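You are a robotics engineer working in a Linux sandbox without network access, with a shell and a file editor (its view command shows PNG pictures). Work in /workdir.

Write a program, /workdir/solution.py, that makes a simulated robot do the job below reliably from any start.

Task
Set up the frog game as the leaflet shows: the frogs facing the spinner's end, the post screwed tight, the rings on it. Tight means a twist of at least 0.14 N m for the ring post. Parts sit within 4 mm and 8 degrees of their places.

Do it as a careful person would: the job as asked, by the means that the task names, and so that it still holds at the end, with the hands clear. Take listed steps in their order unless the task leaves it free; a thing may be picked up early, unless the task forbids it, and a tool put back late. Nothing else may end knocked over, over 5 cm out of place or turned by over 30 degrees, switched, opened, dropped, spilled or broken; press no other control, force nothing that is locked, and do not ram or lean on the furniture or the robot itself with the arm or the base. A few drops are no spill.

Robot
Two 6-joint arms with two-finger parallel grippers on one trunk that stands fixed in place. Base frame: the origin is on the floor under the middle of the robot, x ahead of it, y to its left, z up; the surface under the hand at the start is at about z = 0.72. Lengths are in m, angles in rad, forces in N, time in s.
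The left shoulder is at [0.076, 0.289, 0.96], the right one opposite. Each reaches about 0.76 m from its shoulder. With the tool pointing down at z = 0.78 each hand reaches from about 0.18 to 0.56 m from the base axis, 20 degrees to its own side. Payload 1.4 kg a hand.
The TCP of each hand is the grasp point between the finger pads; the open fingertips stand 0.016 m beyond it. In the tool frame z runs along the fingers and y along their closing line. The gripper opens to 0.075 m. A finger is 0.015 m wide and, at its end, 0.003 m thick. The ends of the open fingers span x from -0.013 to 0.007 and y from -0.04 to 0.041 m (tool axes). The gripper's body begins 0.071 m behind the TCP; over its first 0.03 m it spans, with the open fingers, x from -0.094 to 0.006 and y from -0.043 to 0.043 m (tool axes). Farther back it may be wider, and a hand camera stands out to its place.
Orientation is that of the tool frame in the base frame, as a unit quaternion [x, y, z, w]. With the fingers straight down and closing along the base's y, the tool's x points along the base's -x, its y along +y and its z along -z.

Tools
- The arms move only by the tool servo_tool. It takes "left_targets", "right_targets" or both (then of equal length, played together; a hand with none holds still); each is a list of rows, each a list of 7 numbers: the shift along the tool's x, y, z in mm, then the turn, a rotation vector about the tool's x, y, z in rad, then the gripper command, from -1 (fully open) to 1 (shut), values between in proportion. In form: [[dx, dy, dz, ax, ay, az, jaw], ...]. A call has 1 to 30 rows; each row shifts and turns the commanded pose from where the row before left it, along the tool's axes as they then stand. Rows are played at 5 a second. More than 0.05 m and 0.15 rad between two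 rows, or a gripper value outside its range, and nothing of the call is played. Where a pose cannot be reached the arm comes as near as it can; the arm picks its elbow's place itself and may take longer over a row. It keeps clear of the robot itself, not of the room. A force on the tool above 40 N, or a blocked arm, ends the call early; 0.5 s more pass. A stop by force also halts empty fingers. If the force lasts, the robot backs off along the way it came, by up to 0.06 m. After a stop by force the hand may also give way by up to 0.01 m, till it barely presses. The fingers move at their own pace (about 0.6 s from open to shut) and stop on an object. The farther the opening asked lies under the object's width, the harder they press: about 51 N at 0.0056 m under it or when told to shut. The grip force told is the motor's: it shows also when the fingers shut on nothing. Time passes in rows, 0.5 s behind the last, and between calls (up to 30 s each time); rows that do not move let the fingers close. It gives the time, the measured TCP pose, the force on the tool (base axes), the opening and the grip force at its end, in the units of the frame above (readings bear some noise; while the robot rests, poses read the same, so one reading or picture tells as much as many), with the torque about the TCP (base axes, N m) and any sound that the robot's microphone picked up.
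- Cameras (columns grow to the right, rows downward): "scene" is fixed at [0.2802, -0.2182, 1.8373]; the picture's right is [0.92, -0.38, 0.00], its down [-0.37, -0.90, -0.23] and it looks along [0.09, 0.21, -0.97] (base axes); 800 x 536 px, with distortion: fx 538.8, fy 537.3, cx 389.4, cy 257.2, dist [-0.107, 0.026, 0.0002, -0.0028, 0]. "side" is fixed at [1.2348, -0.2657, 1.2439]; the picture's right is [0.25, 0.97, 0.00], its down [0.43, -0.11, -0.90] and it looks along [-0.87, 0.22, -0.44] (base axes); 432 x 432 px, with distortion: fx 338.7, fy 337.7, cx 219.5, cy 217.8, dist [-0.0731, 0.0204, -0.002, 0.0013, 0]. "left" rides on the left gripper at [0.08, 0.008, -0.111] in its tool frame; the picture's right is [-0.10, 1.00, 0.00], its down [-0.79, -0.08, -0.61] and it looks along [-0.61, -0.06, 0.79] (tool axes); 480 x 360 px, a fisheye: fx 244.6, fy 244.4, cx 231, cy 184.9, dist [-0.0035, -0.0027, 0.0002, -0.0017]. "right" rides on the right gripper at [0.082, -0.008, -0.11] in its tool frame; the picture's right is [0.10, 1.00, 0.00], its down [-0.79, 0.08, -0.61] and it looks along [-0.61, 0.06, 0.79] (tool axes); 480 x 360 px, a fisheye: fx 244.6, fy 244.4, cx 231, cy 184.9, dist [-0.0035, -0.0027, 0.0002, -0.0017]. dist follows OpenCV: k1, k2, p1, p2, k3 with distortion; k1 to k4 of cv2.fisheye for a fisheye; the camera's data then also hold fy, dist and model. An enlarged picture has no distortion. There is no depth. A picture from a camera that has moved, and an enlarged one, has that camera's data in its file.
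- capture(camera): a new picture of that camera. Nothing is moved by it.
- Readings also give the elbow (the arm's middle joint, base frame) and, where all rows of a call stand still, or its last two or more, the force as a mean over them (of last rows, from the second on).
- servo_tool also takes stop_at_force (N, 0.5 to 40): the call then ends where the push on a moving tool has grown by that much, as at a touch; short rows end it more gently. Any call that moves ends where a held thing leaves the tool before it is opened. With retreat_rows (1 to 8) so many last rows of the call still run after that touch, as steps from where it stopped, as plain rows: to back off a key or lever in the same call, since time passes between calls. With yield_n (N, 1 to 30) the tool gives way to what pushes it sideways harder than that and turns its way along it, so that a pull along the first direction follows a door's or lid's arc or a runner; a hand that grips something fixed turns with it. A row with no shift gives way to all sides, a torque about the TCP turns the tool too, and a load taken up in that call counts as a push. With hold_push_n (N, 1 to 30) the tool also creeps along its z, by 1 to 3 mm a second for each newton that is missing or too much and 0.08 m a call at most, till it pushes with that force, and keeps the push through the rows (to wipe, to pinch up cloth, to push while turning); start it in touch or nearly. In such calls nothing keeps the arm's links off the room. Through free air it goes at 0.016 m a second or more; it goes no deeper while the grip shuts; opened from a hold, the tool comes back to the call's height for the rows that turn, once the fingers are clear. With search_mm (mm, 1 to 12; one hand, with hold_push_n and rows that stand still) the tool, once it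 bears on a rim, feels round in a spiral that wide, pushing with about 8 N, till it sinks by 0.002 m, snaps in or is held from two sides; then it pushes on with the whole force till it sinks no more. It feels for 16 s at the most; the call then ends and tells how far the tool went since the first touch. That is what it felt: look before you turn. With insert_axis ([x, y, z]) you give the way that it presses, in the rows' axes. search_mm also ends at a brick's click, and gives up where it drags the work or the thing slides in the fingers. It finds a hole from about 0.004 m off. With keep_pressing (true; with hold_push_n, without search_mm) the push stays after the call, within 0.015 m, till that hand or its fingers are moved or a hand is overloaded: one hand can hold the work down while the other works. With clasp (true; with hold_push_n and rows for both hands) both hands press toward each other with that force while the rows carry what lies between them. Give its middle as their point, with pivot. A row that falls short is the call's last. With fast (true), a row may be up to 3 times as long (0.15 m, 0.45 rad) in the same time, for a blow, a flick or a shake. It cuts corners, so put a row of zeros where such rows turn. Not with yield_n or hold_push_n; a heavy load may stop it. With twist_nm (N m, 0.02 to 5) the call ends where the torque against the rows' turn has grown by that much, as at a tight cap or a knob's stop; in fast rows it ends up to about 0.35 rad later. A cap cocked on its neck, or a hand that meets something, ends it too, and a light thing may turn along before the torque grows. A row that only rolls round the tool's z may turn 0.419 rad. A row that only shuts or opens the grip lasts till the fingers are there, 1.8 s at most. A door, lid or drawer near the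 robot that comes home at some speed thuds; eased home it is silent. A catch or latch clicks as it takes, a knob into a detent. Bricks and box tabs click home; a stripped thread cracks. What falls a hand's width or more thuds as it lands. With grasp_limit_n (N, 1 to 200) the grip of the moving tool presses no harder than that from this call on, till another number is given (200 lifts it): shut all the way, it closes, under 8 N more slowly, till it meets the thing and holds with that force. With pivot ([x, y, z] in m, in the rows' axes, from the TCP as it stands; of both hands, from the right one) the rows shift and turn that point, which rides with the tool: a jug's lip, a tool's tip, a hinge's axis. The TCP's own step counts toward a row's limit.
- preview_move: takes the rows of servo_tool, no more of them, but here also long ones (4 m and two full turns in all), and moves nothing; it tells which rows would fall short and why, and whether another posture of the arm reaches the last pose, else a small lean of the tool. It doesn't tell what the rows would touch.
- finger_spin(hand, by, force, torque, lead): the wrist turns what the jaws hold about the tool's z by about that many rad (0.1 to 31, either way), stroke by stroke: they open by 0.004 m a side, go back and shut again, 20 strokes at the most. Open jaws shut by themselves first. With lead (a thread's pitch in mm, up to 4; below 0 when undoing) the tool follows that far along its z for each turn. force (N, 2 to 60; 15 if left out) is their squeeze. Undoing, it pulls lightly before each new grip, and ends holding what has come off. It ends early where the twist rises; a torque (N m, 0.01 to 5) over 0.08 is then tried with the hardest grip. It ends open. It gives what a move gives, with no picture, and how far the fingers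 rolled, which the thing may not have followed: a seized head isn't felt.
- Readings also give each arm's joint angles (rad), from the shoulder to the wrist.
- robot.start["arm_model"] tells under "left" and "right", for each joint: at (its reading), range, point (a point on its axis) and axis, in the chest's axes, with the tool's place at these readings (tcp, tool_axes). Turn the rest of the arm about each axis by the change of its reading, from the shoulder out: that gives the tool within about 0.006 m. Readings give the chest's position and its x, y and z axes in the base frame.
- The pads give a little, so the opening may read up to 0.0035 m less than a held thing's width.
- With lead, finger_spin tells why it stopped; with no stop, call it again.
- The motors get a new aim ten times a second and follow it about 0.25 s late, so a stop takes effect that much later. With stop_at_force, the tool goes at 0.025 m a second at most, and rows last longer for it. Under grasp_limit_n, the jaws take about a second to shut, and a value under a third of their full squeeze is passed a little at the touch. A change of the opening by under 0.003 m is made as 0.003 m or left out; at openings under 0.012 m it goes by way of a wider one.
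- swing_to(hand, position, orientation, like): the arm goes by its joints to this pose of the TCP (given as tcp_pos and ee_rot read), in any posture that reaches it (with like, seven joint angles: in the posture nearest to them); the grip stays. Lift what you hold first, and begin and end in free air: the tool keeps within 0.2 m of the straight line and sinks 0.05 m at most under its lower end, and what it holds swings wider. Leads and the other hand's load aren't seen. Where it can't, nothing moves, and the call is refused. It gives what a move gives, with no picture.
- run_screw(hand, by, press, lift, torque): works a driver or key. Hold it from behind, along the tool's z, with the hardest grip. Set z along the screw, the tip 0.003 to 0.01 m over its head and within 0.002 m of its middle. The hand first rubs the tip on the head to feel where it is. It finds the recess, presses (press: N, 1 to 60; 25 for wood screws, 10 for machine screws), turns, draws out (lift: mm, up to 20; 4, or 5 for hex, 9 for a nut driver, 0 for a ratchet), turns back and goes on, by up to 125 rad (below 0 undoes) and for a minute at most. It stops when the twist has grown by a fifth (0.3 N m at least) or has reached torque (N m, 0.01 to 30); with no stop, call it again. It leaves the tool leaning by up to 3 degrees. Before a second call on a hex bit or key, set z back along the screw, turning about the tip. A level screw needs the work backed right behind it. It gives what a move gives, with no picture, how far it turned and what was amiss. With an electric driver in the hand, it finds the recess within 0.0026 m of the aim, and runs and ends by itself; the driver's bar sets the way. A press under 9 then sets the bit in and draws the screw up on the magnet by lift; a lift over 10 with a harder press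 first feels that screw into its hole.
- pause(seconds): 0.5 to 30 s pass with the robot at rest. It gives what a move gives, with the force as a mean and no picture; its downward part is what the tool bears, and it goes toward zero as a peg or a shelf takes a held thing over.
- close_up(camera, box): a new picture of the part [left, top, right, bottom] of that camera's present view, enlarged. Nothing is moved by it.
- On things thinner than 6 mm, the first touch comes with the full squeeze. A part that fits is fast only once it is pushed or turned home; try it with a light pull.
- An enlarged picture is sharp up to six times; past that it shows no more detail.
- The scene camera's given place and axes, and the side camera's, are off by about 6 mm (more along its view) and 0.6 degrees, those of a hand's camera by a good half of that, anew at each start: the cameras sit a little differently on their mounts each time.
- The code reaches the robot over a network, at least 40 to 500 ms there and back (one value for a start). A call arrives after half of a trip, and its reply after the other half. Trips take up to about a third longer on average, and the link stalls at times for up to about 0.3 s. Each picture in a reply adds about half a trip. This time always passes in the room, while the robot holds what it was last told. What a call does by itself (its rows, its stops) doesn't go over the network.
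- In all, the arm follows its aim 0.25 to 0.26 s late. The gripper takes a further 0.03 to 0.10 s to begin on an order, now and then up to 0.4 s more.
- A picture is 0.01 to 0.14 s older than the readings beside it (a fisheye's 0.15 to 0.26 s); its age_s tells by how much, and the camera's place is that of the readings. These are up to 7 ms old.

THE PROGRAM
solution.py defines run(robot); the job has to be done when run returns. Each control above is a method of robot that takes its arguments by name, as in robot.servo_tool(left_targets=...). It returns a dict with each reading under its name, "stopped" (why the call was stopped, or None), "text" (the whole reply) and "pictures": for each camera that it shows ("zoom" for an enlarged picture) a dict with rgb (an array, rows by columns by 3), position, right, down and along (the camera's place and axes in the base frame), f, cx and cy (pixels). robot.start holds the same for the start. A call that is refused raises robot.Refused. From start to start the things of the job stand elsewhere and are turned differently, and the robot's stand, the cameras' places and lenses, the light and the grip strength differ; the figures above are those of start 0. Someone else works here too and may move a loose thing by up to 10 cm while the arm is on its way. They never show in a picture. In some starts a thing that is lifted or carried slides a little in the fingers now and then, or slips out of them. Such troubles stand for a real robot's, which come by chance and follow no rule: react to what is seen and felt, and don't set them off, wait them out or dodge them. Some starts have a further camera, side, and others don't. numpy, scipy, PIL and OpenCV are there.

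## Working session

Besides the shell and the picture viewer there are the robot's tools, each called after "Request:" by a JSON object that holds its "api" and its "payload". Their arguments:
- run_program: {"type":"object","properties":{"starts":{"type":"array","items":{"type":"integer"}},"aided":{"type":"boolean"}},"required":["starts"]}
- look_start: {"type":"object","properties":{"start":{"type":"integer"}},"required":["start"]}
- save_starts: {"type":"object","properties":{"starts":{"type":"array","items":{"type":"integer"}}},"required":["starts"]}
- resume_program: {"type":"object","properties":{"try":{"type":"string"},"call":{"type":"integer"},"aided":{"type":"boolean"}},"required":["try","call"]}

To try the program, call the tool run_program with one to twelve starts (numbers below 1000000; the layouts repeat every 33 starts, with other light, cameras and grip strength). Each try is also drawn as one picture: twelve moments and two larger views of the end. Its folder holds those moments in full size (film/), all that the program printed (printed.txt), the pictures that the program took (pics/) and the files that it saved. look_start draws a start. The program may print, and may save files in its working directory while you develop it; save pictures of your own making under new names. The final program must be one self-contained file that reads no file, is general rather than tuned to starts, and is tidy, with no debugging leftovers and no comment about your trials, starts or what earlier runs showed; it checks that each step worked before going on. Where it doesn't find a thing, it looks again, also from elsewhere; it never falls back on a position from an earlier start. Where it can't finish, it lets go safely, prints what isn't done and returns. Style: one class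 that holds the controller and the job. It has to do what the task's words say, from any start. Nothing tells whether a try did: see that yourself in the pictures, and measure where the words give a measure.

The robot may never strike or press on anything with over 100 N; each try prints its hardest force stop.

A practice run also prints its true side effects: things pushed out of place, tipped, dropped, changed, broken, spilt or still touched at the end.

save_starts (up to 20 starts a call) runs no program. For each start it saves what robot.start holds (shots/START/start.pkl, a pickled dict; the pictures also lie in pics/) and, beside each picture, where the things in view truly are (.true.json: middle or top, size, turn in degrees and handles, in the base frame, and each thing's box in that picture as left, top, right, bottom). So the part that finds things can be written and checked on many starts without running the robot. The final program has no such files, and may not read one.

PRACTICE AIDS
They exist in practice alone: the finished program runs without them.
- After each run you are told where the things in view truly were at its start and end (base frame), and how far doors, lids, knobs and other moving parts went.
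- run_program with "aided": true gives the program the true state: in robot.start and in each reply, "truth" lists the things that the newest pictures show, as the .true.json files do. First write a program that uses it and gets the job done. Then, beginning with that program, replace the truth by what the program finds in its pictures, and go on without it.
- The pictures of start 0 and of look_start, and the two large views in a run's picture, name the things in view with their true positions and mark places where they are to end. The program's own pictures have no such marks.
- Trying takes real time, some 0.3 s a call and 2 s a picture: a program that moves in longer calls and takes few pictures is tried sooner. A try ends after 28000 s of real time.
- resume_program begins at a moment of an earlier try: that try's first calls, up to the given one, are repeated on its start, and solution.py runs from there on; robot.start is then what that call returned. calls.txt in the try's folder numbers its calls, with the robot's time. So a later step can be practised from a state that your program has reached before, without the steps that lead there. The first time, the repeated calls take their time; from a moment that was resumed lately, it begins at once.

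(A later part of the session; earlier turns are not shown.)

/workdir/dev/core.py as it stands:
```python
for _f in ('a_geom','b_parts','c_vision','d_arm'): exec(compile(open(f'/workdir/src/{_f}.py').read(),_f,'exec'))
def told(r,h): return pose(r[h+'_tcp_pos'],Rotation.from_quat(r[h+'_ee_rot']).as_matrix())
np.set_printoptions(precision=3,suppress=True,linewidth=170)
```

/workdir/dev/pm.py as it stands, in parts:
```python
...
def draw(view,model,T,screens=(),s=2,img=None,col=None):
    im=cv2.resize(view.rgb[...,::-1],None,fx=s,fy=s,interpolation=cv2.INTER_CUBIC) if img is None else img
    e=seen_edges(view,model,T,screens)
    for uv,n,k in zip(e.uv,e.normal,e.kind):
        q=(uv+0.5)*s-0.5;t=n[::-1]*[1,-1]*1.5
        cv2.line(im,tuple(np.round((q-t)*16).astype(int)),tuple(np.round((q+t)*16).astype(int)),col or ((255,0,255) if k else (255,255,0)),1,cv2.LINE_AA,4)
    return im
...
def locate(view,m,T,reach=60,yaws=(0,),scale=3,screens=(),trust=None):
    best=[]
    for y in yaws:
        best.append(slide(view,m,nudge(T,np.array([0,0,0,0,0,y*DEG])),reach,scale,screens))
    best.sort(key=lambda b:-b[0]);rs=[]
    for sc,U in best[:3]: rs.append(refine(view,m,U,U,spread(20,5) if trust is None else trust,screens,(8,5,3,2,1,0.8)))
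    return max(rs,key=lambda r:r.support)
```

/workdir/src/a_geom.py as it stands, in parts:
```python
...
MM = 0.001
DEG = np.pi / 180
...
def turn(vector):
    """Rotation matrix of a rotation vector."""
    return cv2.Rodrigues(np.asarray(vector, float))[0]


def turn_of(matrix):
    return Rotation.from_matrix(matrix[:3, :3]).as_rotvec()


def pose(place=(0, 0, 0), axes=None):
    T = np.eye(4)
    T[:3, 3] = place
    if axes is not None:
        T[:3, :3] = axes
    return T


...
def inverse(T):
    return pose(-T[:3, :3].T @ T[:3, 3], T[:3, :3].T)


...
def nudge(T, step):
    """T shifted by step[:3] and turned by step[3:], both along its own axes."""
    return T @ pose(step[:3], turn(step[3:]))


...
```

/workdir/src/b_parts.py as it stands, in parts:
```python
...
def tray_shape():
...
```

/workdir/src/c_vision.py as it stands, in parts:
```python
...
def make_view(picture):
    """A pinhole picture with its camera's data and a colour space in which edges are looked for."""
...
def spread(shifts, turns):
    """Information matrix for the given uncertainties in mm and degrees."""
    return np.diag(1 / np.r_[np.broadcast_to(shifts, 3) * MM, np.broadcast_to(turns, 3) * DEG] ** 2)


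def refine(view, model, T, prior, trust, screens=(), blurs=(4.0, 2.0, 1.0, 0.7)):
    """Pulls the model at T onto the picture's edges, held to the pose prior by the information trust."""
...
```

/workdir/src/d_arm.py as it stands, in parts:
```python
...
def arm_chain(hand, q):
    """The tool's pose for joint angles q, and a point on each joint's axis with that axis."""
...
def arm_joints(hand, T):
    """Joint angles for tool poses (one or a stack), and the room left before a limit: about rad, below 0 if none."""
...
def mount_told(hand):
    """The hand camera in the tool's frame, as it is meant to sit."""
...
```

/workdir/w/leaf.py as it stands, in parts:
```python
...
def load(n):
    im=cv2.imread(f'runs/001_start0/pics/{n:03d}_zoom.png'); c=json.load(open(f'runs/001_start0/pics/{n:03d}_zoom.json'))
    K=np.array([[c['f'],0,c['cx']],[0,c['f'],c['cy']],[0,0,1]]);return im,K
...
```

```bash
cd /workdir; export OMP_NUM_THREADS=1 OPENBLAS_NUM_THREADS=1; cat > w/fit7.py <<'E'
import sys;sys.path[:0]=['dev','w']
from core import *
from pm import locate,draw
import pickle
log=pickle.load(open('runs/007_start0/log.pkl','rb'));m=tray_shape();h='right';M=mount_told(h)
T0=pose((0.438,-0.005,0.72),turn(-Z*np.pi/2));dq=np.array([-0.268,0.124,1.008,3.428,0.058,6.563])*DEG;dm=np.array([-1,3.2,1.3,0,0,0])*MM
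first=None
for e in log:
    if e['cam']!=h:continue
    v=make_view(e['pic']);q=arm_joints(h,v.told@inverse(M))[0];C=nudge(arm_chain(h,q+dq)[0]@M,dm)
    r=locate(v,m,inverse(C)@T0,reach=20) if first is None else refine(v,m,inverse(C)@T0@off,inverse(C)@T0,spread(30,10),blurs=(4,2,1,.8,.7))
    Tt=T0@inverse(r.T)@inverse(M);Tr=v.told@inverse(M);p=np.array(e['read'][h+'_tcp_pos'])
    if first is None:first=Tt,Tr,p;off=inverse(T0)@C@r.T;cv2.imwrite('w/m2.png',draw(v,m,r.T))
    print(e['tag'][1],'read',((p-first[2])*1000).round(1),'cam',((Tr-first[1])[:3,3]*1000).round(1),'true',((Tt-first[0])[:3,3]*1000).round(1),'rot',(turn_of(Tt@inverse(first[0]))/DEG).round(2),np.round(e['read'][h+'_contact_force'],0),round(r.support,2))
a=log[-1]['pic']['rgb'][...,::-1];b=cv2.imread('runs/001_start0/pics/008_zoom.png');cv2.imwrite('w/m1.png',np.hstack([a,b]))
E
python3 w/fit7.py
```

```text
[0. 0. 0.] read [0. 0. 0.] cam [0. 0. 0.] true [0. 0. 0.] rot [-0. -0. -0.] [-0.  0.  1.] 0.76
[0. 1. 0.] read [-0.3 -0.1 -2.8] cam [-0.6 -0.2 -2.7] true [-0.4 -0.3 -2.7] rot [-0.12  0.15  0.05] [-3. -1.  0.] 0.7
[0. 2. 0.] read [ 0.2  0.7 -1.7] cam [-0.   0.6 -1.8] true [ 0.3  0.2 -1.8] rot [-0.14  0.19 -0.1 ] [-3. -2.  0.] 0.7
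[0. 3. 0.] read [ 0.7  0.6 -1.6] cam [ 0.4  1.4 -1.4] true [ 0.8  0.4 -1.7] rot [-0.11  0.11 -0.05] [-6. -5.  1.] 0.73
[0. 2. 0.] read [ 0.8  1.1 -1.4] cam [ 0.6  1.1 -1.4] true [ 0.9  0.7 -1.3] rot [-0.19  0.14 -0.18] [-2. -2.  1.] 0.75
[0. 1. 0.] read [ 1.1  0.7 -1.2] cam [ 0.9  0.6 -1.3] true [ 1.   0.6 -1.4] rot [-0.14  0.1  -0.08] [-1. -0.  1.] 0.73
[0. 0. 0.] read [ 1.6  0.4 -1.3] cam [ 1.1  0.2 -1.3] true [ 1.   0.4 -1.5] rot [-0.12  0.04 -0.02] [-0. -0.  1.] 0.74
[ 0. -1.  0.] read [ 1.4 -0.4 -1.8] cam [ 1.3 -0.5 -1.8] true [ 1.2 -0.5 -2.1] rot [-0.14  0.12 -0.01] [1. 0. 1.] 0.73
[ 0. -2.  0.] read [ 0.9 -2.4 -3.3] cam [ 1.  -2.7 -3.4] true [ 0.7 -2.4 -3.7] rot [-0.26  0.26  0.07] [3. 3. 0.] 0.73
[ 0. -1.  0.] read [ 0.7 -1.9 -2.9] cam [-0.  -1.2 -3.7] true [ 0.7 -2.4 -3.6] rot [-0.27  0.33  0.05] [ 0.  1. -0.] 0.73
[0. 0. 0.] read [ 0.5 -1.6 -3.6] cam [ 0.3 -1.8 -3.4] true [ 0.8 -2.4 -3.6] rot [-0.28  0.31  0.03] [-1.  0. -0.] 0.72
[1. 0. 0.] read [ 0.6 -1.8 -3.6] cam [ 0.4 -1.9 -3.4] true [ 0.8 -2.4 -3.6] rot [-0.27  0.31  0.04] [-2. -1. -0.] 0.73
[2. 0. 0.] read [ 2.4 -1.  -2.6] cam [ 2.  -1.2 -2.7] true [ 2.3 -1.4 -2.7] rot [-0.16  0.07  0.03] [-2. -0.  1.] 0.74
[3. 0. 0.] read [ 3.5 -0.7 -2.5] cam [ 3.5 -0.8 -2.3] true [ 3.4 -0.9 -2.6] rot [-0.11 -0.16  0.08] [-2. -2. -1.] 0.77
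[2. 0. 0.] read [ 3.5 -0.5 -2.4] cam [ 3.5 -0.6 -2.2] true [ 3.5 -0.9 -2.6] rot [-0.12 -0.14  0.05] [-1. -0.  0.] 0.76
[1. 0. 0.] read [ 2.8 -0.8 -3.2] cam [ 2.5 -1.2 -3.2] true [ 2.7 -1.4 -3.6] rot [-0.24  0.08 -0.02] [1. 1. 0.] 0.74
[0. 0. 0.] read [ 0.7 -1.9 -5.3] cam [ 0.5 -2.1 -5.7] true [ 0.9 -2.7 -6.1] rot [-0.41  0.38  0.05] [1. 1. 0.] 0.71
[-1.  0.  0.] read [ 0.7 -2.  -5.5] cam [ 0.5 -2.1 -5.7] true [ 0.9 -2.7 -6.1] rot [-0.39  0.37  0.08] [1. 1. 0.] 0.71
[-2.  0.  0.] read [-0.7 -2.1 -7. ] cam [-1.4 -2.5 -7.5] true [-0.6 -3.6 -7.8] rot [-0.58  0.73 -0.02] [ 3.  3. -0.] 0.68
[-1.  0.  0.] read [-0.8 -2.2 -7.4] cam [-1.4 -2.6 -7.6] true [-0.5 -3.6 -7.8] rot [-0.57  0.76 -0.  ] [-0.  1.  0.] 0.67
[0. 0. 0.] read [-0.5 -2.2 -6.8] cam [-0.9 -3.  -7.3] true [-0.4 -3.6 -7.7] rot [-0.52  0.61  0.07] [-2. -2. -2.] 0.69
[0. 0. 1.] read [-0.4 -2.6 -7.1] cam [-0.9 -3.  -7.3] true [-0.3 -3.6 -7.5] rot [-0.52  0.66  0.05] [-1. -1.  0.] 0.69
[0. 0. 2.] read [-0.6 -2.6 -6.8] cam [-1.1 -3.1 -7.1] true [-0.6 -3.7 -7.5] rot [-0.6   0.77 -0.02] [ 0. -0. -1.] 0.67
[0. 0. 3.] read [-0.3 -3.4 -6.1] cam [-0.8 -3.  -5.9] true [-0.5 -3.6 -6.5] rot [-0.61  0.79  0.01] [-3. -2. -1.] 0.68
[0. 0. 2.] read [-0.8 -2.3 -5.9] cam [-1.  -2.6 -5.9] true [-0.5 -3.6 -6.4] rot [-0.6   0.78  0.02] [-0. -0.  0.] 0.69
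[0. 0. 1.] read [-0.4 -2.8 -6. ] cam [-1.5 -1.5 -6.5] true [-0.4 -3.6 -6.4] rot [-0.6   0.75  0.02] [ 0.  1. -1.] 0.7
[0. 0. 0.] read [-0.2 -2.7 -6. ] cam [-0.4 -3.  -6. ] true [-0.1 -3.4 -6.4] rot [-0.55  0.67  0.01] [-0.  0. -1.] 0.7
[ 0.  0. -1.] read [ 0.  -1.9 -5.9] cam [-0.2 -2.3 -6.2] true [ 0.4 -3.2 -6.2] rot [-0.45  0.56  0.03] [-2. -2.  0.] 0.71
[ 0.  0. -2.] read [ 0.2 -2.  -5.8] cam [ 0.  -2.2 -6. ] true [ 0.5 -3.  -6.2] rot [-0.46  0.45 -0.01] [-0.  0.  0.] 0.71
[ 0.  0. -1.] read [ 0.3 -1.9 -5.5] cam [ 0.  -2.2 -5.9] true [ 0.6 -3.  -6.1] rot [-0.45  0.44  0.01] [-1. -0. -1.] 0.7
[0. 0. 0.] read [ 0.3 -2.2 -5.4] cam [ 0.1 -2.2 -5.6] true [ 0.6 -3.  -6. ] rot [-0.43  0.44  0.01] [-2. -1. -1.] 0.71
[  0.   0. -10.] read [ 2.7 -0.5 -9.6] cam [ 2.2 -0.8 -9.5] true [ 2.9 -1.5 -9.5] rot [-0.16 -0.12 -0.07] [-0.  1.  2.] 0.68
[0. 0. 0.] read [-0.8 -2.9 -9.8] cam [ -1.3  -2.9 -10. ] true [ -0.7  -3.9 -10.6] rot [-0.74  0.89 -0.04] [-1.  0. -1.] 0.63
[  0.   0. -10.] read [ 2.7 -0.4 -9.3] cam [ 2.4 -0.6 -9.4] true [ 2.9 -1.6 -9.4] rot [-0.16 -0.08 -0.06] [1. 1. 1.] 0.67
[0. 0. 0.] read [-0.8 -1.1 -8.6] cam [-0.1 -2.6 -8.9] true [ 0.2 -3.4 -9.7] rot [-0.59  0.62  0.04] [ 4.  2. -2.] 0.64
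[ 0. 10.  0.] read [ 2.9  7.9 -0.9] cam [ 2.5  7.7 -0.7] true [ 4.1  5.3 -0.9] rot [-0.08 -0.09 -0.23] [-2. -2.  0.] 0.77
[0. 0. 0.] read [-1.1 -1.7 -8.9] cam [-1.5 -1.7 -9.1] true [-1.4 -1.7 -9.9] rot [-0.79  0.85  0.02] [ 3.  2. -1.] 0.62
[  0. -10.   0.] read [  0.3 -11.7  -7.6] cam [  0.  -12.1  -8.2] true [ -0.5 -11.4  -8.3] rot [-0.87  0.87 -0.38] [ 5.  3. -2.] 0.7
[0. 0. 0.] read [ 2.7 -4.  -1.2] cam [ 2.6 -3.8 -1.4] true [ 3.9 -6.3 -1.3] rot [-0.02 -0.21 -0.17] [-3. -1.  1.] 0.79
[0. 0. 0.] read [ 3.1 -3.5 -1. ] cam [ 3.  -3.4 -1.3] true [ 4.4 -5.8 -1.2] rot [ 0.01 -0.02 -0.16] [-2. -2.  2.] 0.81
```

View /workdir/w/m1.png

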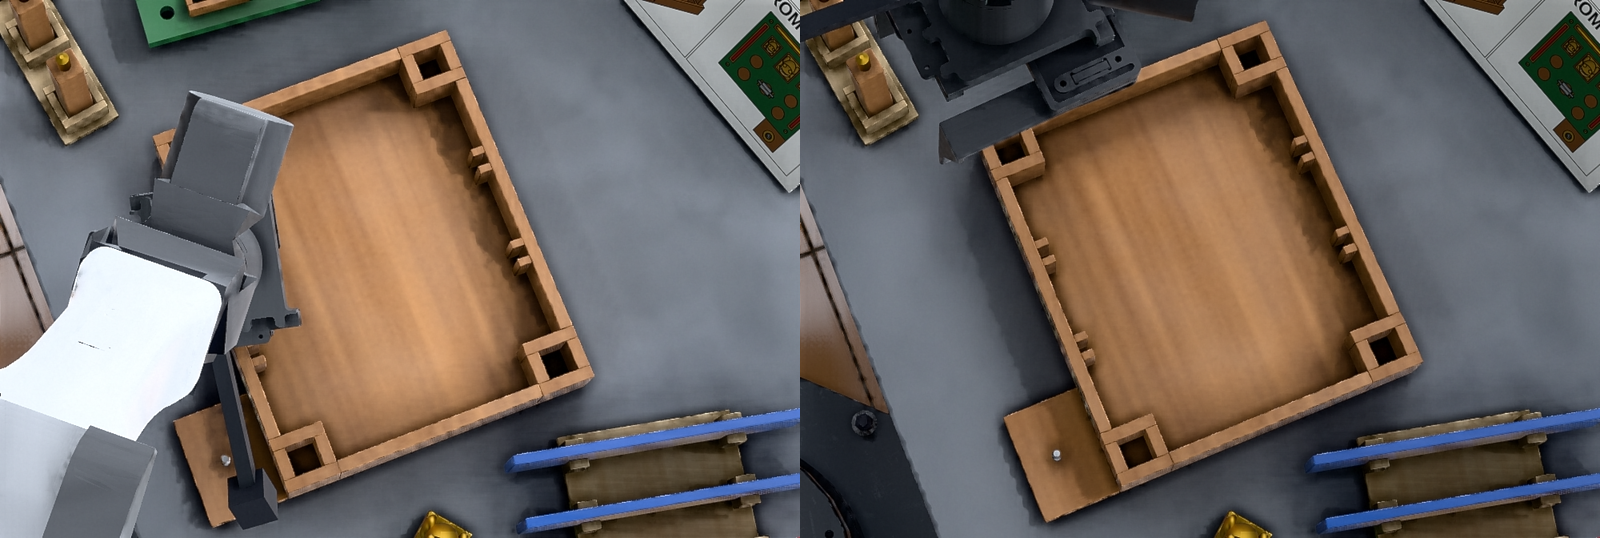

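```bash
cd /workdir; ls; ls src dev w runs; cat src/a_geom.py src/b_parts.py
```

```text
dev
pics
runs
shots
solution.py
src
start0
w
dev:
__pycache__
base.py
core.py
kin0.py
pm.py

runs:
001_start0
003_start0
004_start0
005_start0
006_start0
006_start10
006_start6
007_start0

src:
a_geom.py
b_parts.py
c_vision.py
d_arm.py

w:
cal.pkl
cal2.pkl
deck.png
fit1.py
fit2.py
fit3.py
fit4.py
fit5.py
fit6.py
fit7.py
l.txt
leaf.png
leaf.py
m1.png
m2.png
m3.png
mont.py
o.txt
rect.py
top.py
tray.png
"""Sets up the frog game with two soft arms, guided by edge models of the parts fitted to camera pictures."""
import itertools
from types import SimpleNamespace as Record

import cv2
import numpy as np
from scipy.spatial import ConvexHull
from scipy.spatial.transform import Rotation

MM = 0.001
DEG = np.pi / 180
X, Y, Z = np.eye(3)


# ---------------------------------------------------------------- poses

def turn(vector):
    """Rotation matrix of a rotation vector."""
    return cv2.Rodrigues(np.asarray(vector, float))[0]


def turn_of(matrix):
    return Rotation.from_matrix(matrix[:3, :3]).as_rotvec()


def pose(place=(0, 0, 0), axes=None):
    T = np.eye(4)
    T[:3, 3] = place
    if axes is not None:
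        T[:3, :3] = axes
    return T


def shift(x=0.0, y=0.0, z=0.0):
    return pose((x, y, z))


def spin(vector):
    return pose(axes=turn(vector))


def inverse(T):
    return pose(-T[:3, :3].T @ T[:3, 3], T[:3, :3].T)


def apply(T, points):
    return np.asarray(points) @ T[:3, :3].T + T[:3, 3]


def nudge(T, step):
    """T shifted by step[:3] and turned by step[3:], both along its own axes."""
    return T @ pose(step[:3], turn(step[3:]))


def gap(A, B):
    """The step that nudges A into B."""
    D = inverse(A) @ B
    return np.r_[D[:3, 3], turn_of(D)]


def blend(A, B, share):
    return nudge(A, gap(A, B) * share)


def unit(v):
    return v / (np.linalg.norm(v, axis=-1, keepdims=True) + 1e-12)


def wrap(angle, period=2 * np.pi):
    return (angle + period / 2) % period - period / 2


def heading(T):
    return np.arctan2(T[1, 0], T[0, 0])


def upright(T):
    return pose(T[:3, 3], turn(Z * heading(T)))


# ---------------------------------------------------------------- shapes (built in mm, kept in m)

def edge_rows(points, along, side_a, side_b, radius, stuff):
    """Edge samples: place, tangent, the normals of the two faces that meet there, rounding and material."""
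    rows = np.zeros((len(points), 14))
    rows[:, 0:3], rows[:, 3:6], rows[:, 6:9], rows[:, 9:12] = points, along, side_a, side_b
    rows[:, 12], rows[:, 13] = radius, STUFFS.index(stuff)
    return rows


def spaced(a, b, pitch):
    length = np.linalg.norm(b - a)
    count = max(1, int(round((length - 1.0) / pitch)))
    end = min(0.8 / length, 0.3)
    return a + (end + (1 - 2 * end) * (np.arange(count) + 0.5) / count)[:, None] * (b - a)


def block(corners, stuff, bevel=0.6, pitch=2.0, edges=True):
    """A convex solid with its sharp edges."""
    corners = np.asarray(corners, float)
    hull = ConvexHull(corners)
    planes = hull.equations[np.unique(hull.equations.round(4), axis=0, return_index=True)[1]]
    rows = []
    on = np.abs(corners @ planes[:, :3].T + planes[:, 3]) < 1e-3
    for i, j in itertools.combinations(range(len(planes)) if edges else (), 2):
        ends = corners[on[:, i] & on[:, j]]
        a, b = planes[i, :3], planes[j, :3]
        if len(ends) < 2 or a @ b > 0.9:
            continue
        along = unit(np.cross(a, b))
        ends = ends[np.argsort(ends @ along)]
        rows.append(edge_rows(spaced(ends[0], ends[-1], pitch) - bevel * (a + b) / (1 + a @ b),
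                              along, a, b, bevel, stuff))
    return Record(planes=planes, corners=corners[hull.vertices], rows=rows, stuff=stuff)


def box(x, y, z, stuff, **how):
    return block(list(itertools.product(x, y, z)), stuff, **how)


def circle(middle, radius, count, axis=Z, phase=0.0):
    a = phase + np.arange(count) * 2 * np.pi / count
    first = X if abs(axis[0]) < 0.5 else Y
    out = np.outer(np.cos(a), first) + np.outer(np.sin(a), np.cross(axis, first))
    return np.asarray(middle, float) + radius * out, out


def rim(middle, radius, stuff, axis=Z, slope=0.0, bevel=0.0, pitch=2.0):
    """A round edge between a flat face with normal axis and a wall; a negative radius makes it a hole's."""
    points, out = circle(middle, abs(radius) - np.sign(radius) * bevel,
                         max(10, int(2 * np.pi * abs(radius) / pitch)), axis)
    wall = unit(np.sign(radius) * out + slope * axis)
    rows = [edge_rows(points - bevel * axis, np.cross(axis, out), axis, wall, bevel, stuff)]
    return Record(planes=None, corners=None, rows=rows, stuff=stuff)


def rod(a, b, radius, stuff, pitch=1.5):
    """A cylinder, of which the two flanks are seen."""
    a, b = np.asarray(a, float), np.asarray(b, float)
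    axis = unit(b - a)
    solid = block(np.r_[circle(a, radius, 12, axis)[0], circle(b, radius, 12, axis)[0]], stuff, edges=False)
    solid.rows = [edge_rows(spaced(a, b, pitch), side * axis, 0, 0, radius, stuff) for side in (1, -1)]
    return solid


def shape(pieces, eggs=()):
    """Joins pieces to one model and drops the edges that lie buried or between level faces."""
    solids = [p for p in pieces if p.planes is not None]
    kept = []
    for piece in pieces:
        if not piece.rows:
            continue
        rows = np.concatenate(piece.rows)
        a, b, radius = rows[:, 6:9], rows[:, 9:12], rows[:, 12:13]
        sharp = rows[:, 0:3] + radius * (a + b) / (1 + np.sum(a * b, 1, keepdims=True))
        probes = [sharp + 0.2 * d for d in (a + b, a - b, b - a)]
        keep = np.ones(len(rows), bool)
        for other in solids:
            if other is piece or piece.planes is None:
                continue
            out, on_a, on_b = [(p @ other.planes[:, :3].T + other.planes[:, 3]).max(1) < 0 for p in probes]
            foot = out & (on_a != on_b) & (other.stuff != piece.stuff)
            keep &= foot | ~(out | on_a | on_b)
            wall = np.where(on_a[:, None], b, a)
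            rows[foot, 0:3], rows[foot, 12] = sharp[foot], 0
            rows[foot, 6:9], rows[foot, 9:12] = wall[foot], 0
        kept.append(rows[keep])
    rows = np.concatenate(kept) if kept else np.zeros((0, 14))
    rows[:, [0, 1, 2, 12]] *= MM
    planes = np.concatenate([s.planes for s in solids]) * [1, 1, 1, MM]
    eggs = [(np.asarray(middle) * MM, turn(np.asarray(lean) * DEG) * np.asarray(radii) * MM)
            for middle, radii, lean in eggs]
    corners = np.concatenate([s.corners * MM for s in solids]
                             + [m + sign * A.T for m, A in eggs for sign in (1, -1)])
    return Record(rows=rows, planes=planes, eggs=eggs, corners=corners,
                  starts=np.cumsum([0] + [len(s.planes) for s in solids[:-1]]),
                  low=corners.min(0), high=corners.max(0))


def hidden(model, points, eye, margin):
    """Which points the model, grown by margin, hides from the eye (all in the model's frame)."""
    result = np.zeros(len(points), bool)
    rays = eye - points
    with np.errstate(divide='ignore', invalid='ignore'):
        a, b = (model.low - 3 * MM - points) / rays, (model.high + 3 * MM - points) / rays
        near = np.maximum(np.minimum(a, b).max(1), 0) < np.minimum(np.maximum(a, b).min(1), 1)
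    points, rays = points[near], rays[near]
    height = points @ model.planes[:, :3].T + (model.planes[:, 3] - margin)
    rate = rays @ model.planes[:, :3].T + 1e-12
    cut = -height / rate
    enter = np.maximum.reduceat(np.where(rate < 0, cut, 0), model.starts, axis=1)
    leave = np.minimum.reduceat(np.where(rate > 0, cut, 1), model.starts, axis=1)
    hit = (np.maximum(enter, 0) < np.minimum(leave, 1)).any(1)
    for middle, axes in model.eggs:
        squash = np.linalg.inv(axes).T
        p, d = (points - middle) @ squash, rays @ squash
        t = np.clip(-np.sum(p * d, 1) / np.sum(d * d, 1), 0, 1)
        hit |= np.linalg.norm(p + t[:, None] * d, axis=1) < 0.97
    result[near] = hit
    return result


def outline(model, eye):
    """The edges of a model that the eye sees: points, tangents, the way out of the solid, kind and material.

    Kind 0 is a crease between two faces in view, kind 1 an edge with something else behind or under it.
    """
    rows = model.rows
    middle, along, a, b, radius = rows[:, 0:3], rows[:, 3:6], rows[:, 6:9], rows[:, 9:12], rows[:, 12:13]
    view = unit(eye - middle)
    see_a, see_b = np.sum(view * a, 1), np.sum(view * b, 1)
    flank, foot = ~a.any(1), a.any(1) & ~b.any(1)
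    out = unit(np.cross(along, view))
    crease = (see_a > 0.04) & (see_b > 0.04)
    lead = np.where(crease[:, None], (b - a) * np.where(a[:, 2:] >= b[:, 2:], 1, -1), a + b)
    lead[foot] = a[foot]
    out *= np.where(np.sum(out * lead, 1) < 0, -1, 1)[:, None]
    shade = unit(a * (1 - a[:, 2:]) + b * (1 - b[:, 2:]))
    points = middle + radius * np.where(crease[:, None], shade, out)
    keep = (flank | (see_a > 0.04) | (see_b > 0.04)) & (np.abs(np.sum(view * along, 1)) < 0.97)
    parts = [(points[keep], along[keep], out[keep], ~crease[keep], rows[keep, 13].astype(int))]
    for centre, axes in model.eggs:
        e = np.linalg.solve(axes, eye - centre)
        far = np.linalg.norm(e)
        first = unit(np.cross(e, X + 0.3 * Y))
        t = np.linspace(0, 2 * np.pi, int(np.linalg.norm(axes) / MM * 2.2), endpoint=False)[:, None]
        ring = np.cos(t) * first + np.sin(t) * np.cross(e / far, first)
        ball = e / far ** 2 + ring * np.sqrt(1 - 1 / far ** 2)
        parts.append((centre + ball @ axes.T, unit(np.cross(e, ring) @ axes.T), unit(ball @ np.linalg.inv(axes)),
                      np.ones(len(t), bool), np.full(len(t), STUFFS.index('brass'))))
    points, along, out, kind, stuff = [np.concatenate(column) for column in zip(*parts)]
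    keep = ~hidden(model, points + unit(eye - points) * 0.5 * MM, eye, -0.3 * MM)
    return Record(points=points[keep], along=along[keep], out=out[keep], kind=kind[keep], stuff=stuff[keep])


STUFFS = ['wood', 'green', 'blue', 'red', 'yellow', 'brass', 'steel', 'black']

# ---------------------------------------------------------------- the kit; x to the right, y to the back, z up

def frame(middle, inner, wall, z, stuff, **how):
    """Four walls round a rectangular opening."""
    (x, y), (a, b) = middle, np.array(inner) / 2
    return ([box((x + s * a, x + s * (a + wall)), (y - b - wall, y + b + wall), z, stuff, **how) for s in (1, -1)]
            + [box((x - a, x + a), (y + s * b, y + s * (b + wall)), z, stuff, **how) for s in (1, -1)])


CORNERS = [(-103, 83), (103, 83), (103, -83), (-103, -83)]
STUD = np.array([85, -127.8, 8])


def tray_shape():
    pieces = [box((-120, 120), (-100, 100), (0, 8), 'wood', pitch=4),
              box((50, 120), (-150, -100), (0, 8), 'wood', pitch=3),
              rod(STUD, STUD + 10 * Z, 2.6, 'steel', pitch=1), rim(STUD + 9.6 * Z, 2.6, 'steel')]
    for corner in CORNERS:
        pieces += frame(corner, (18.8, 18.8), 7.6, (8, 36), 'wood', pitch=3)
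    for s in (1, -1):
        pieces += [box((s * 120, s * 112), (-66, 66), (8, 36), 'wood', pitch=4),
                   box((-86, 86), (s * 100, s * 92), (8, 36), 'wood', pitch=4)]
        pieces += [box((x, x + 5), (s * 92, s * 84), (8, 36), 'wood', pitch=2.5) for x in (-40.4, -28.6, 23.6, 35.4)]
    return shape(pieces)


def deck_shape():
    """The deck, with its top at z = 0."""
    pieces = [box((-120, 120), (-100, 100), (-8, 0), 'green', bevel=0, pitch=4), rim((0, -48, 0), -14.9, 'green')]
    pieces += [rim((x, y, 0), -4.25, 'green') for x, y in CORNERS]
    pieces += frame((0, 36), (45.2, 51.2), 3, (0, 6), 'wood', pitch=4)
    pieces += frame((0, 85), (170.8, 6.8), 4, (0, 20), 'wood', pitch=5)
    for s in (1, -1):
        pieces += [rim((s * 60, y, 0), -15.9, 'green', pitch=3) for y in (-18, -66)]
        pieces += frame((s * 60, 40), (31.2, 35.2), 3, (0, 6), 'wood', pitch=4)
        pieces += frame((s * 103, 0), (6.8, 130.8), 4, (0, 12), 'wood', pitch=5)
        xs = (s * 16.5, s * 22.5)
        pieces.append(box(xs, (-56.7, -39.3), (0, 15.4), 'brass', bevel=0.3, pitch=3))
        prong = ((3.8, 15.4), (8.7, 15.4), (8.7, 28), (6.1, 28), (3.8, 24))
        pieces += [block([(x, -48 + t * y, z) for x in xs for y, z in prong], 'brass', bevel=0.3, pitch=3)
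                   for t in (1, -1)]
    return shape(pieces)
```

```bash
cd /workdir; cat src/c_vision.py src/d_arm.py
```

```text
# ---------------------------------------------------------------- pictures

def make_view(picture):
    """A pinhole picture with its camera's data and a colour space in which edges are looked for."""
    rgb = np.ascontiguousarray(picture['rgb'], np.uint8)
    lab = cv2.cvtColor(cv2.GaussianBlur(rgb.astype(np.float32) / 255, (0, 0), 0.7), cv2.COLOR_RGB2LAB)
    axes = Rotation.from_matrix(np.array([picture['right'], picture['down'], picture['along']]).T).as_matrix()
    return Record(rgb=rgb, lab=lab, f=float(picture['f']), centre=np.array([picture['cx'], picture['cy']], float),
                  told=pose(picture['position'], axes), size=np.array(rgb.shape[1::-1]), cache={})


def project(view, points):
    return view.f * points[..., :2] / np.maximum(points[..., 2:], 1e-3) + view.centre


def ramp(value, zero, one):
    return np.clip((value - zero) / (one - zero), 0, 1)


def likeness(lab, stuff):
    """How well colours suit a material, from 0 to 1."""
    light, chroma = lab[..., 0], np.hypot(lab[..., 1], lab[..., 2])
    strength = chroma / (light + 12)
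    if stuff == 'black':
        return ramp(light, 36, 22) * ramp(chroma, 16, 9)
    if stuff == 'steel':
        return 0.5 + 0.5 * ramp(strength, 0.4, 0.2)
    hue, width = HUES[stuff]
    off = np.abs(wrap(np.degrees(np.arctan2(lab[..., 2], lab[..., 1])) - hue, 360))
    return ramp(off, width + 10, width) * ramp(strength, 0.14, 0.30)


HUES = {'wood': (64, 16), 'green': (145, 26), 'blue': (284, 22), 'red': (32, 16), 'yellow': (88, 16),
        'brass': (88, 20)}


def seen_edges(view, model, T, screens=()):
    """The model's edges as they would lie in the picture, with the model at T in the camera's frame.

    screens are other models, each with its pose in the camera's frame, that may stand in the way.
    """
    edges = outline(model, inverse(T)[:3, 3])
    points = apply(T, edges.points)
    uv = project(view, points)
    keep = (points[:, 2] > 0.02) & np.all((uv > 4) & (uv < view.size - 5), axis=1)
    for other, U in screens:
        back = inverse(U)
        ahead = points[keep] - 3 * MM * unit(points[keep])
        keep[keep] = ~hidden(other, apply(back, ahead), back[:3, 3], 0.7 * MM)
    points, uv = points[keep], uv[keep]
    along = unit(project(view, points + 1e-4 * edges.along[keep] @ T[:3, :3].T) - uv)
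    normal = along[:, ::-1] * [1, -1]
    out = project(view, points + 1e-4 * edges.out[keep] @ T[:3, :3].T) - uv
    normal *= np.where(np.sum(normal * out, 1) < 0, -1, 1)[:, None]
    return Record(points=edges.points[keep], uv=uv, normal=normal, kind=edges.kind[keep], stuff=edges.stuff[keep],
                  depth=points[:, 2])


def edge_candidates(view, edges, reach):
    """Up to four colour steps across each edge sample: their offsets in pixels and how likely each is."""
    steps = np.arange(-reach - 4, reach + 5, dtype=np.float32)
    profile = 0
    for side in (-2, -1, 0, 1, 2):
        at = (edges.uv + side * edges.normal[:, ::-1] * [1, -1])[:, None] + steps[:, None] * edges.normal[:, None]
        profile = profile + cv2.remap(view.lab, at.astype(np.float32), None, cv2.INTER_LINEAR,
                                      borderMode=cv2.BORDER_REPLICATE) / 5
    slope = (profile[:, 2:] - profile[:, :-2]) / 2
    size = np.linalg.norm(slope, axis=2)
    before, here, after = size[:, 2:-4], size[:, 3:-3], size[:, 4:-2]
    like = np.zeros(profile.shape[:2], np.float32)
    for index in np.unique(edges.stuff):
        like[edges.stuff == index] = likeness(profile[edges.stuff == index], STUFFS[index])
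    inside = np.maximum(like[:, :-8], like[:, 2:-6])
    outside = np.minimum(like[:, 8:], like[:, 6:-2])
    crease = np.where(slope[:, 3:-3, 0] < 0, 1.0, 0.45) * (0.35 + 0.65 * outside)
    suits = (0.04 + 0.96 * inside) * np.where(edges.kind[:, None], 1 - 0.35 * outside, crease)
    worth = np.where((here > before) & (here >= after), suits * ramp(here, 0.5, 1.2) * here / (here + 2.0), 0)
    offset = steps[4:-4] + 0.5 * (before - after) / np.minimum(before - 2 * here + after, -1e-6)
    best = np.argsort(-worth, axis=1)[:, :4]
    worth = np.take_along_axis(worth, best, 1)
    return np.where(worth > 0, np.take_along_axis(offset, best, 1), 0), worth


def edge_slopes(view, T, points, normal):
    """How far edge points move across their edges, in pixels, for a nudge of the model."""
    q = apply(T, points)
    across = np.c_[normal, -np.sum(normal * q[:, :2], 1) / q[:, 2]] * (view.f / q[:, 2:]) @ T[:3, :3]
    return np.c_[across, np.cross(points, across)]


def spread(shifts, turns):
    """Information matrix for the given uncertainties in mm and degrees."""
    return np.diag(1 / np.r_[np.broadcast_to(shifts, 3) * MM, np.broadcast_to(turns, 3) * DEG] ** 2)


def refine(view, model, T, prior, trust, screens=(), blurs=(4.0, 2.0, 1.0, 0.7)):
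    """Pulls the model at T onto the picture's edges, held to the pose prior by the information trust."""
    result = Record(T=T, support=0.0, count=0, info=np.zeros((6, 6)))
    for blur in blurs:
        edges = seen_edges(view, model, T, screens)
        if len(edges.uv) < 8:
            return result
        offset, worth = edge_candidates(view, edges, int(2.5 * blur + 2))
        share = 1 / (0.35 * (1 + len(edges.uv) / 40) ** 0.5 * max(1.0, blur)) ** 2
        for _ in range(4):
            moved = np.sum((project(view, apply(T, edges.points)) - edges.uv) * edges.normal, 1)
            miss = offset - moved[:, None]
            pull = worth * np.exp(-0.5 * (miss / blur) ** 2)
            weight = pull.sum(1) / (pull.sum(1) + 0.15)
            miss = np.sum(pull * miss, 1) / (pull.sum(1) + 1e-9)
            J = edge_slopes(view, T, edges.points, edges.normal)
            info = share * (J.T * weight) @ J
            T = nudge(T, np.linalg.solve(info + trust, share * J.T @ (weight * miss) + trust @ gap(T, prior)))
        result = Record(T=T, support=float(np.mean(np.minimum(pull.max(1) / 0.45, 1))), count=len(miss), info=info,
                        edges=edges, miss=miss, weight=weight)
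    return result


def edge_map(view, scale, stuff, sector):
    """Strength of the edges that face one of 16 ways and have the material behind them, in a shrunk picture."""
    if scale not in view.cache:
        lab = cv2.resize(view.lab, None, fx=1 / scale, fy=1 / scale, interpolation=cv2.INTER_AREA)
        gx, gy = cv2.Sobel(lab, cv2.CV_32F, 1, 0) / 8, cv2.Sobel(lab, cv2.CV_32F, 0, 1) / 8
        view.cache[scale] = lab, np.sum(gx * gx, 2), np.sum(gx * gy, 2), np.sum(gy * gy, 2)
    lab, xx, xy, yy = view.cache[scale]
    if (scale, stuff) not in view.cache:
        view.cache[scale, stuff] = likeness(lab, STUFFS[stuff]).astype(np.float32)
    if (scale, stuff, sector) not in view.cache:
        c, s = float(np.cos(sector * np.pi / 8)), float(np.sin(sector * np.pi / 8))
        square = np.maximum(c * c * xx + 2 * c * s * xy + s * s * yy, 0)
        size = np.sqrt(square)
        inside, outside = [cv2.warpAffine(view.cache[scale, stuff], np.float32([[1, 0, d * c], [0, 1, d * s]]),
                                          lab.shape[1::-1]) for d in (1.5, -1.5)]
        worth = size / (size + 3) * (square / (xx + yy + 0.3)) ** 3 * (0.05 + 0.95 * inside) * (1 - 0.4 * outside)
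        view.cache[scale, stuff, sector] = cv2.GaussianBlur(worth, (0, 0), 0.7)
    return view.cache[scale, stuff, sector]


def slide(view, model, T, reach, scale, screens=(), most=260):
    """Slides the model's edges over the picture by up to reach pixels; gives the best score and that pose."""
    edges = seen_edges(view, model, T, screens)
    if len(edges.uv) < 8:
        return 0.0, T
    r = int(np.ceil(reach / scale))
    votes = np.zeros((2 * r + 1, 2 * r + 1), np.float32)
    chosen = np.unique(np.linspace(0, len(edges.uv) - 1, most).astype(int))
    sectors = np.round(np.arctan2(edges.normal[:, 1], edges.normal[:, 0]) * 8 / np.pi).astype(int) % 16
    cells = np.round((edges.uv + 0.5) / scale - 0.5).astype(int)
    for i in chosen:
        worth = edge_map(view, scale, int(edges.stuff[i]), int(sectors[i]))
        u, v = cells[i]
        part = worth[max(v - r, 0):v + r + 1, max(u - r, 0):u + r + 1]
        top, left = max(r - v, 0), max(r - u, 0)
        votes[top:top + part.shape[0], left:left + part.shape[1]] += part
    v, u = np.unravel_index(np.argmax(votes), votes.shape)
    middle = apply(T, edges.points).mean(0)
    goal = middle + np.array([u - r, v - r, 0]) * scale * middle[2] / view.f
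    return float(votes[v, u]) / len(chosen), pose(goal - middle) @ T


# ---------------------------------------------------------------- arms

HANDS = ('left', 'right')
SIDE = {'left': 1.0, 'right': -1.0}
DOWN = np.diag([-1.0, 1.0, -1.0])
SHOULDER_OUT, UPPER_ARM, FOREARM, WRIST_DROP = 0.02, 0.264, np.array([0.245, 0.06]), 0.074
WRIST_TO_TCP = np.array([0.044, 0.0, 0.1663])
JOINT_LOW = np.array([-2.58, -1.535, 0.035, -1.535, -1.535, -2.059])
JOINT_HIGH = np.array([2.58, 2.059, 3.054, 1.535, 1.535, 2.059])


def arm_base(hand):
    return np.array([0.06, 0.3 * SIDE[hand], 0.96])


def joints_read(reply, hand):
    """The six joint angles of a reply, counted the same way round for both arms."""
    q, s = reply[hand + '_joint angles'], SIDE[hand]
    return np.array([-s * q[0], q[1], q[3], q[4], s * (q[5] - np.pi / 2), s * q[6]])


def arm_chain(hand, q):
    """The tool's pose for joint angles q, and a point on each joint's axis with that axis."""
    R = turn(Z * q[0])
    across = R[:, 1]
    shoulder = arm_base(hand) + SHOULDER_OUT * R[:, 0]
    elbow = shoulder + R @ turn(Y * q[1]) @ (Z * UPPER_ARM)
    bend = elbow + R @ turn(Y * (q[1] + q[2] - np.pi / 2)) @ [FOREARM[0], 0, FOREARM[1]]
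    R = R @ turn(Y * (q[1] + q[2] + q[3] - np.pi))
    wrist = bend - WRIST_DROP * R[:, 2]
    rolled = R @ turn(X * q[4]) @ turn(Z * q[5])
    axes = rolled @ DOWN
    return (pose(wrist + axes @ WRIST_TO_TCP, axes), np.array([arm_base(hand), shoulder, elbow, bend, wrist, wrist]),
            np.array([Z, across, across, across, R[:, 0], rolled[:, 2]]))


def arm_joints(hand, T):
    """Joint angles for tool poses (one or a stack), and the room left before a limit: about rad, below 0 if none."""
    wrist = T[..., :3, 3] - T[..., :3, :3] @ WRIST_TO_TCP - arm_base(hand)
    swing = np.arctan2(wrist[..., 1], wrist[..., 0])
    c, s = np.cos(swing)[..., None], np.sin(swing)[..., None]
    R = T[..., :3, :3] @ DOWN
    row0, row1, row2 = c * R[..., 0, :] + s * R[..., 1, :], c * R[..., 1, :] - s * R[..., 0, :], R[..., 2, :]
    pitch = np.arctan2(row0[..., 2], row2[..., 2])
    lean, roll = -np.arcsin(np.clip(row1[..., 2], -1, 1)), np.arctan2(row1[..., 0], row1[..., 1])
    out = np.hypot(wrist[..., 0], wrist[..., 1]) - SHOULDER_OUT + WRIST_DROP * np.sin(pitch)
    up = wrist[..., 2] + WRIST_DROP * np.cos(pitch)
    span, fore = np.hypot(out, up), np.linalg.norm(FOREARM)
    fold = np.arccos(np.clip((span ** 2 - UPPER_ARM ** 2 - fore ** 2) / (2 * UPPER_ARM * fore), -1, 1))
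    lift = np.arctan2(out, up) - np.arctan2(fore * np.sin(fold), UPPER_ARM + fore * np.cos(fold))
    elbow = fold + np.arctan2(FOREARM[1], FOREARM[0])
    q = np.stack([swing, lift, elbow, pitch + np.pi - lift - elbow, lean, roll], -1)
    room = np.minimum(np.minimum(q - JOINT_LOW, JOINT_HIGH - q).min(-1), (UPPER_ARM + fore - span) * 10)
    return q, room


def mount_told(hand):
    """The hand camera in the tool's frame, as it is meant to sit."""
    place = np.array([0.0804, 0.0078 * SIDE[hand], -0.111])
    along = unit(np.array([-0.609, -0.0597 * SIDE[hand], 0.791]))
    right = unit(np.cross(along, Z))
    return pose(place, np.array([right, np.cross(along, right), along]).T)
```

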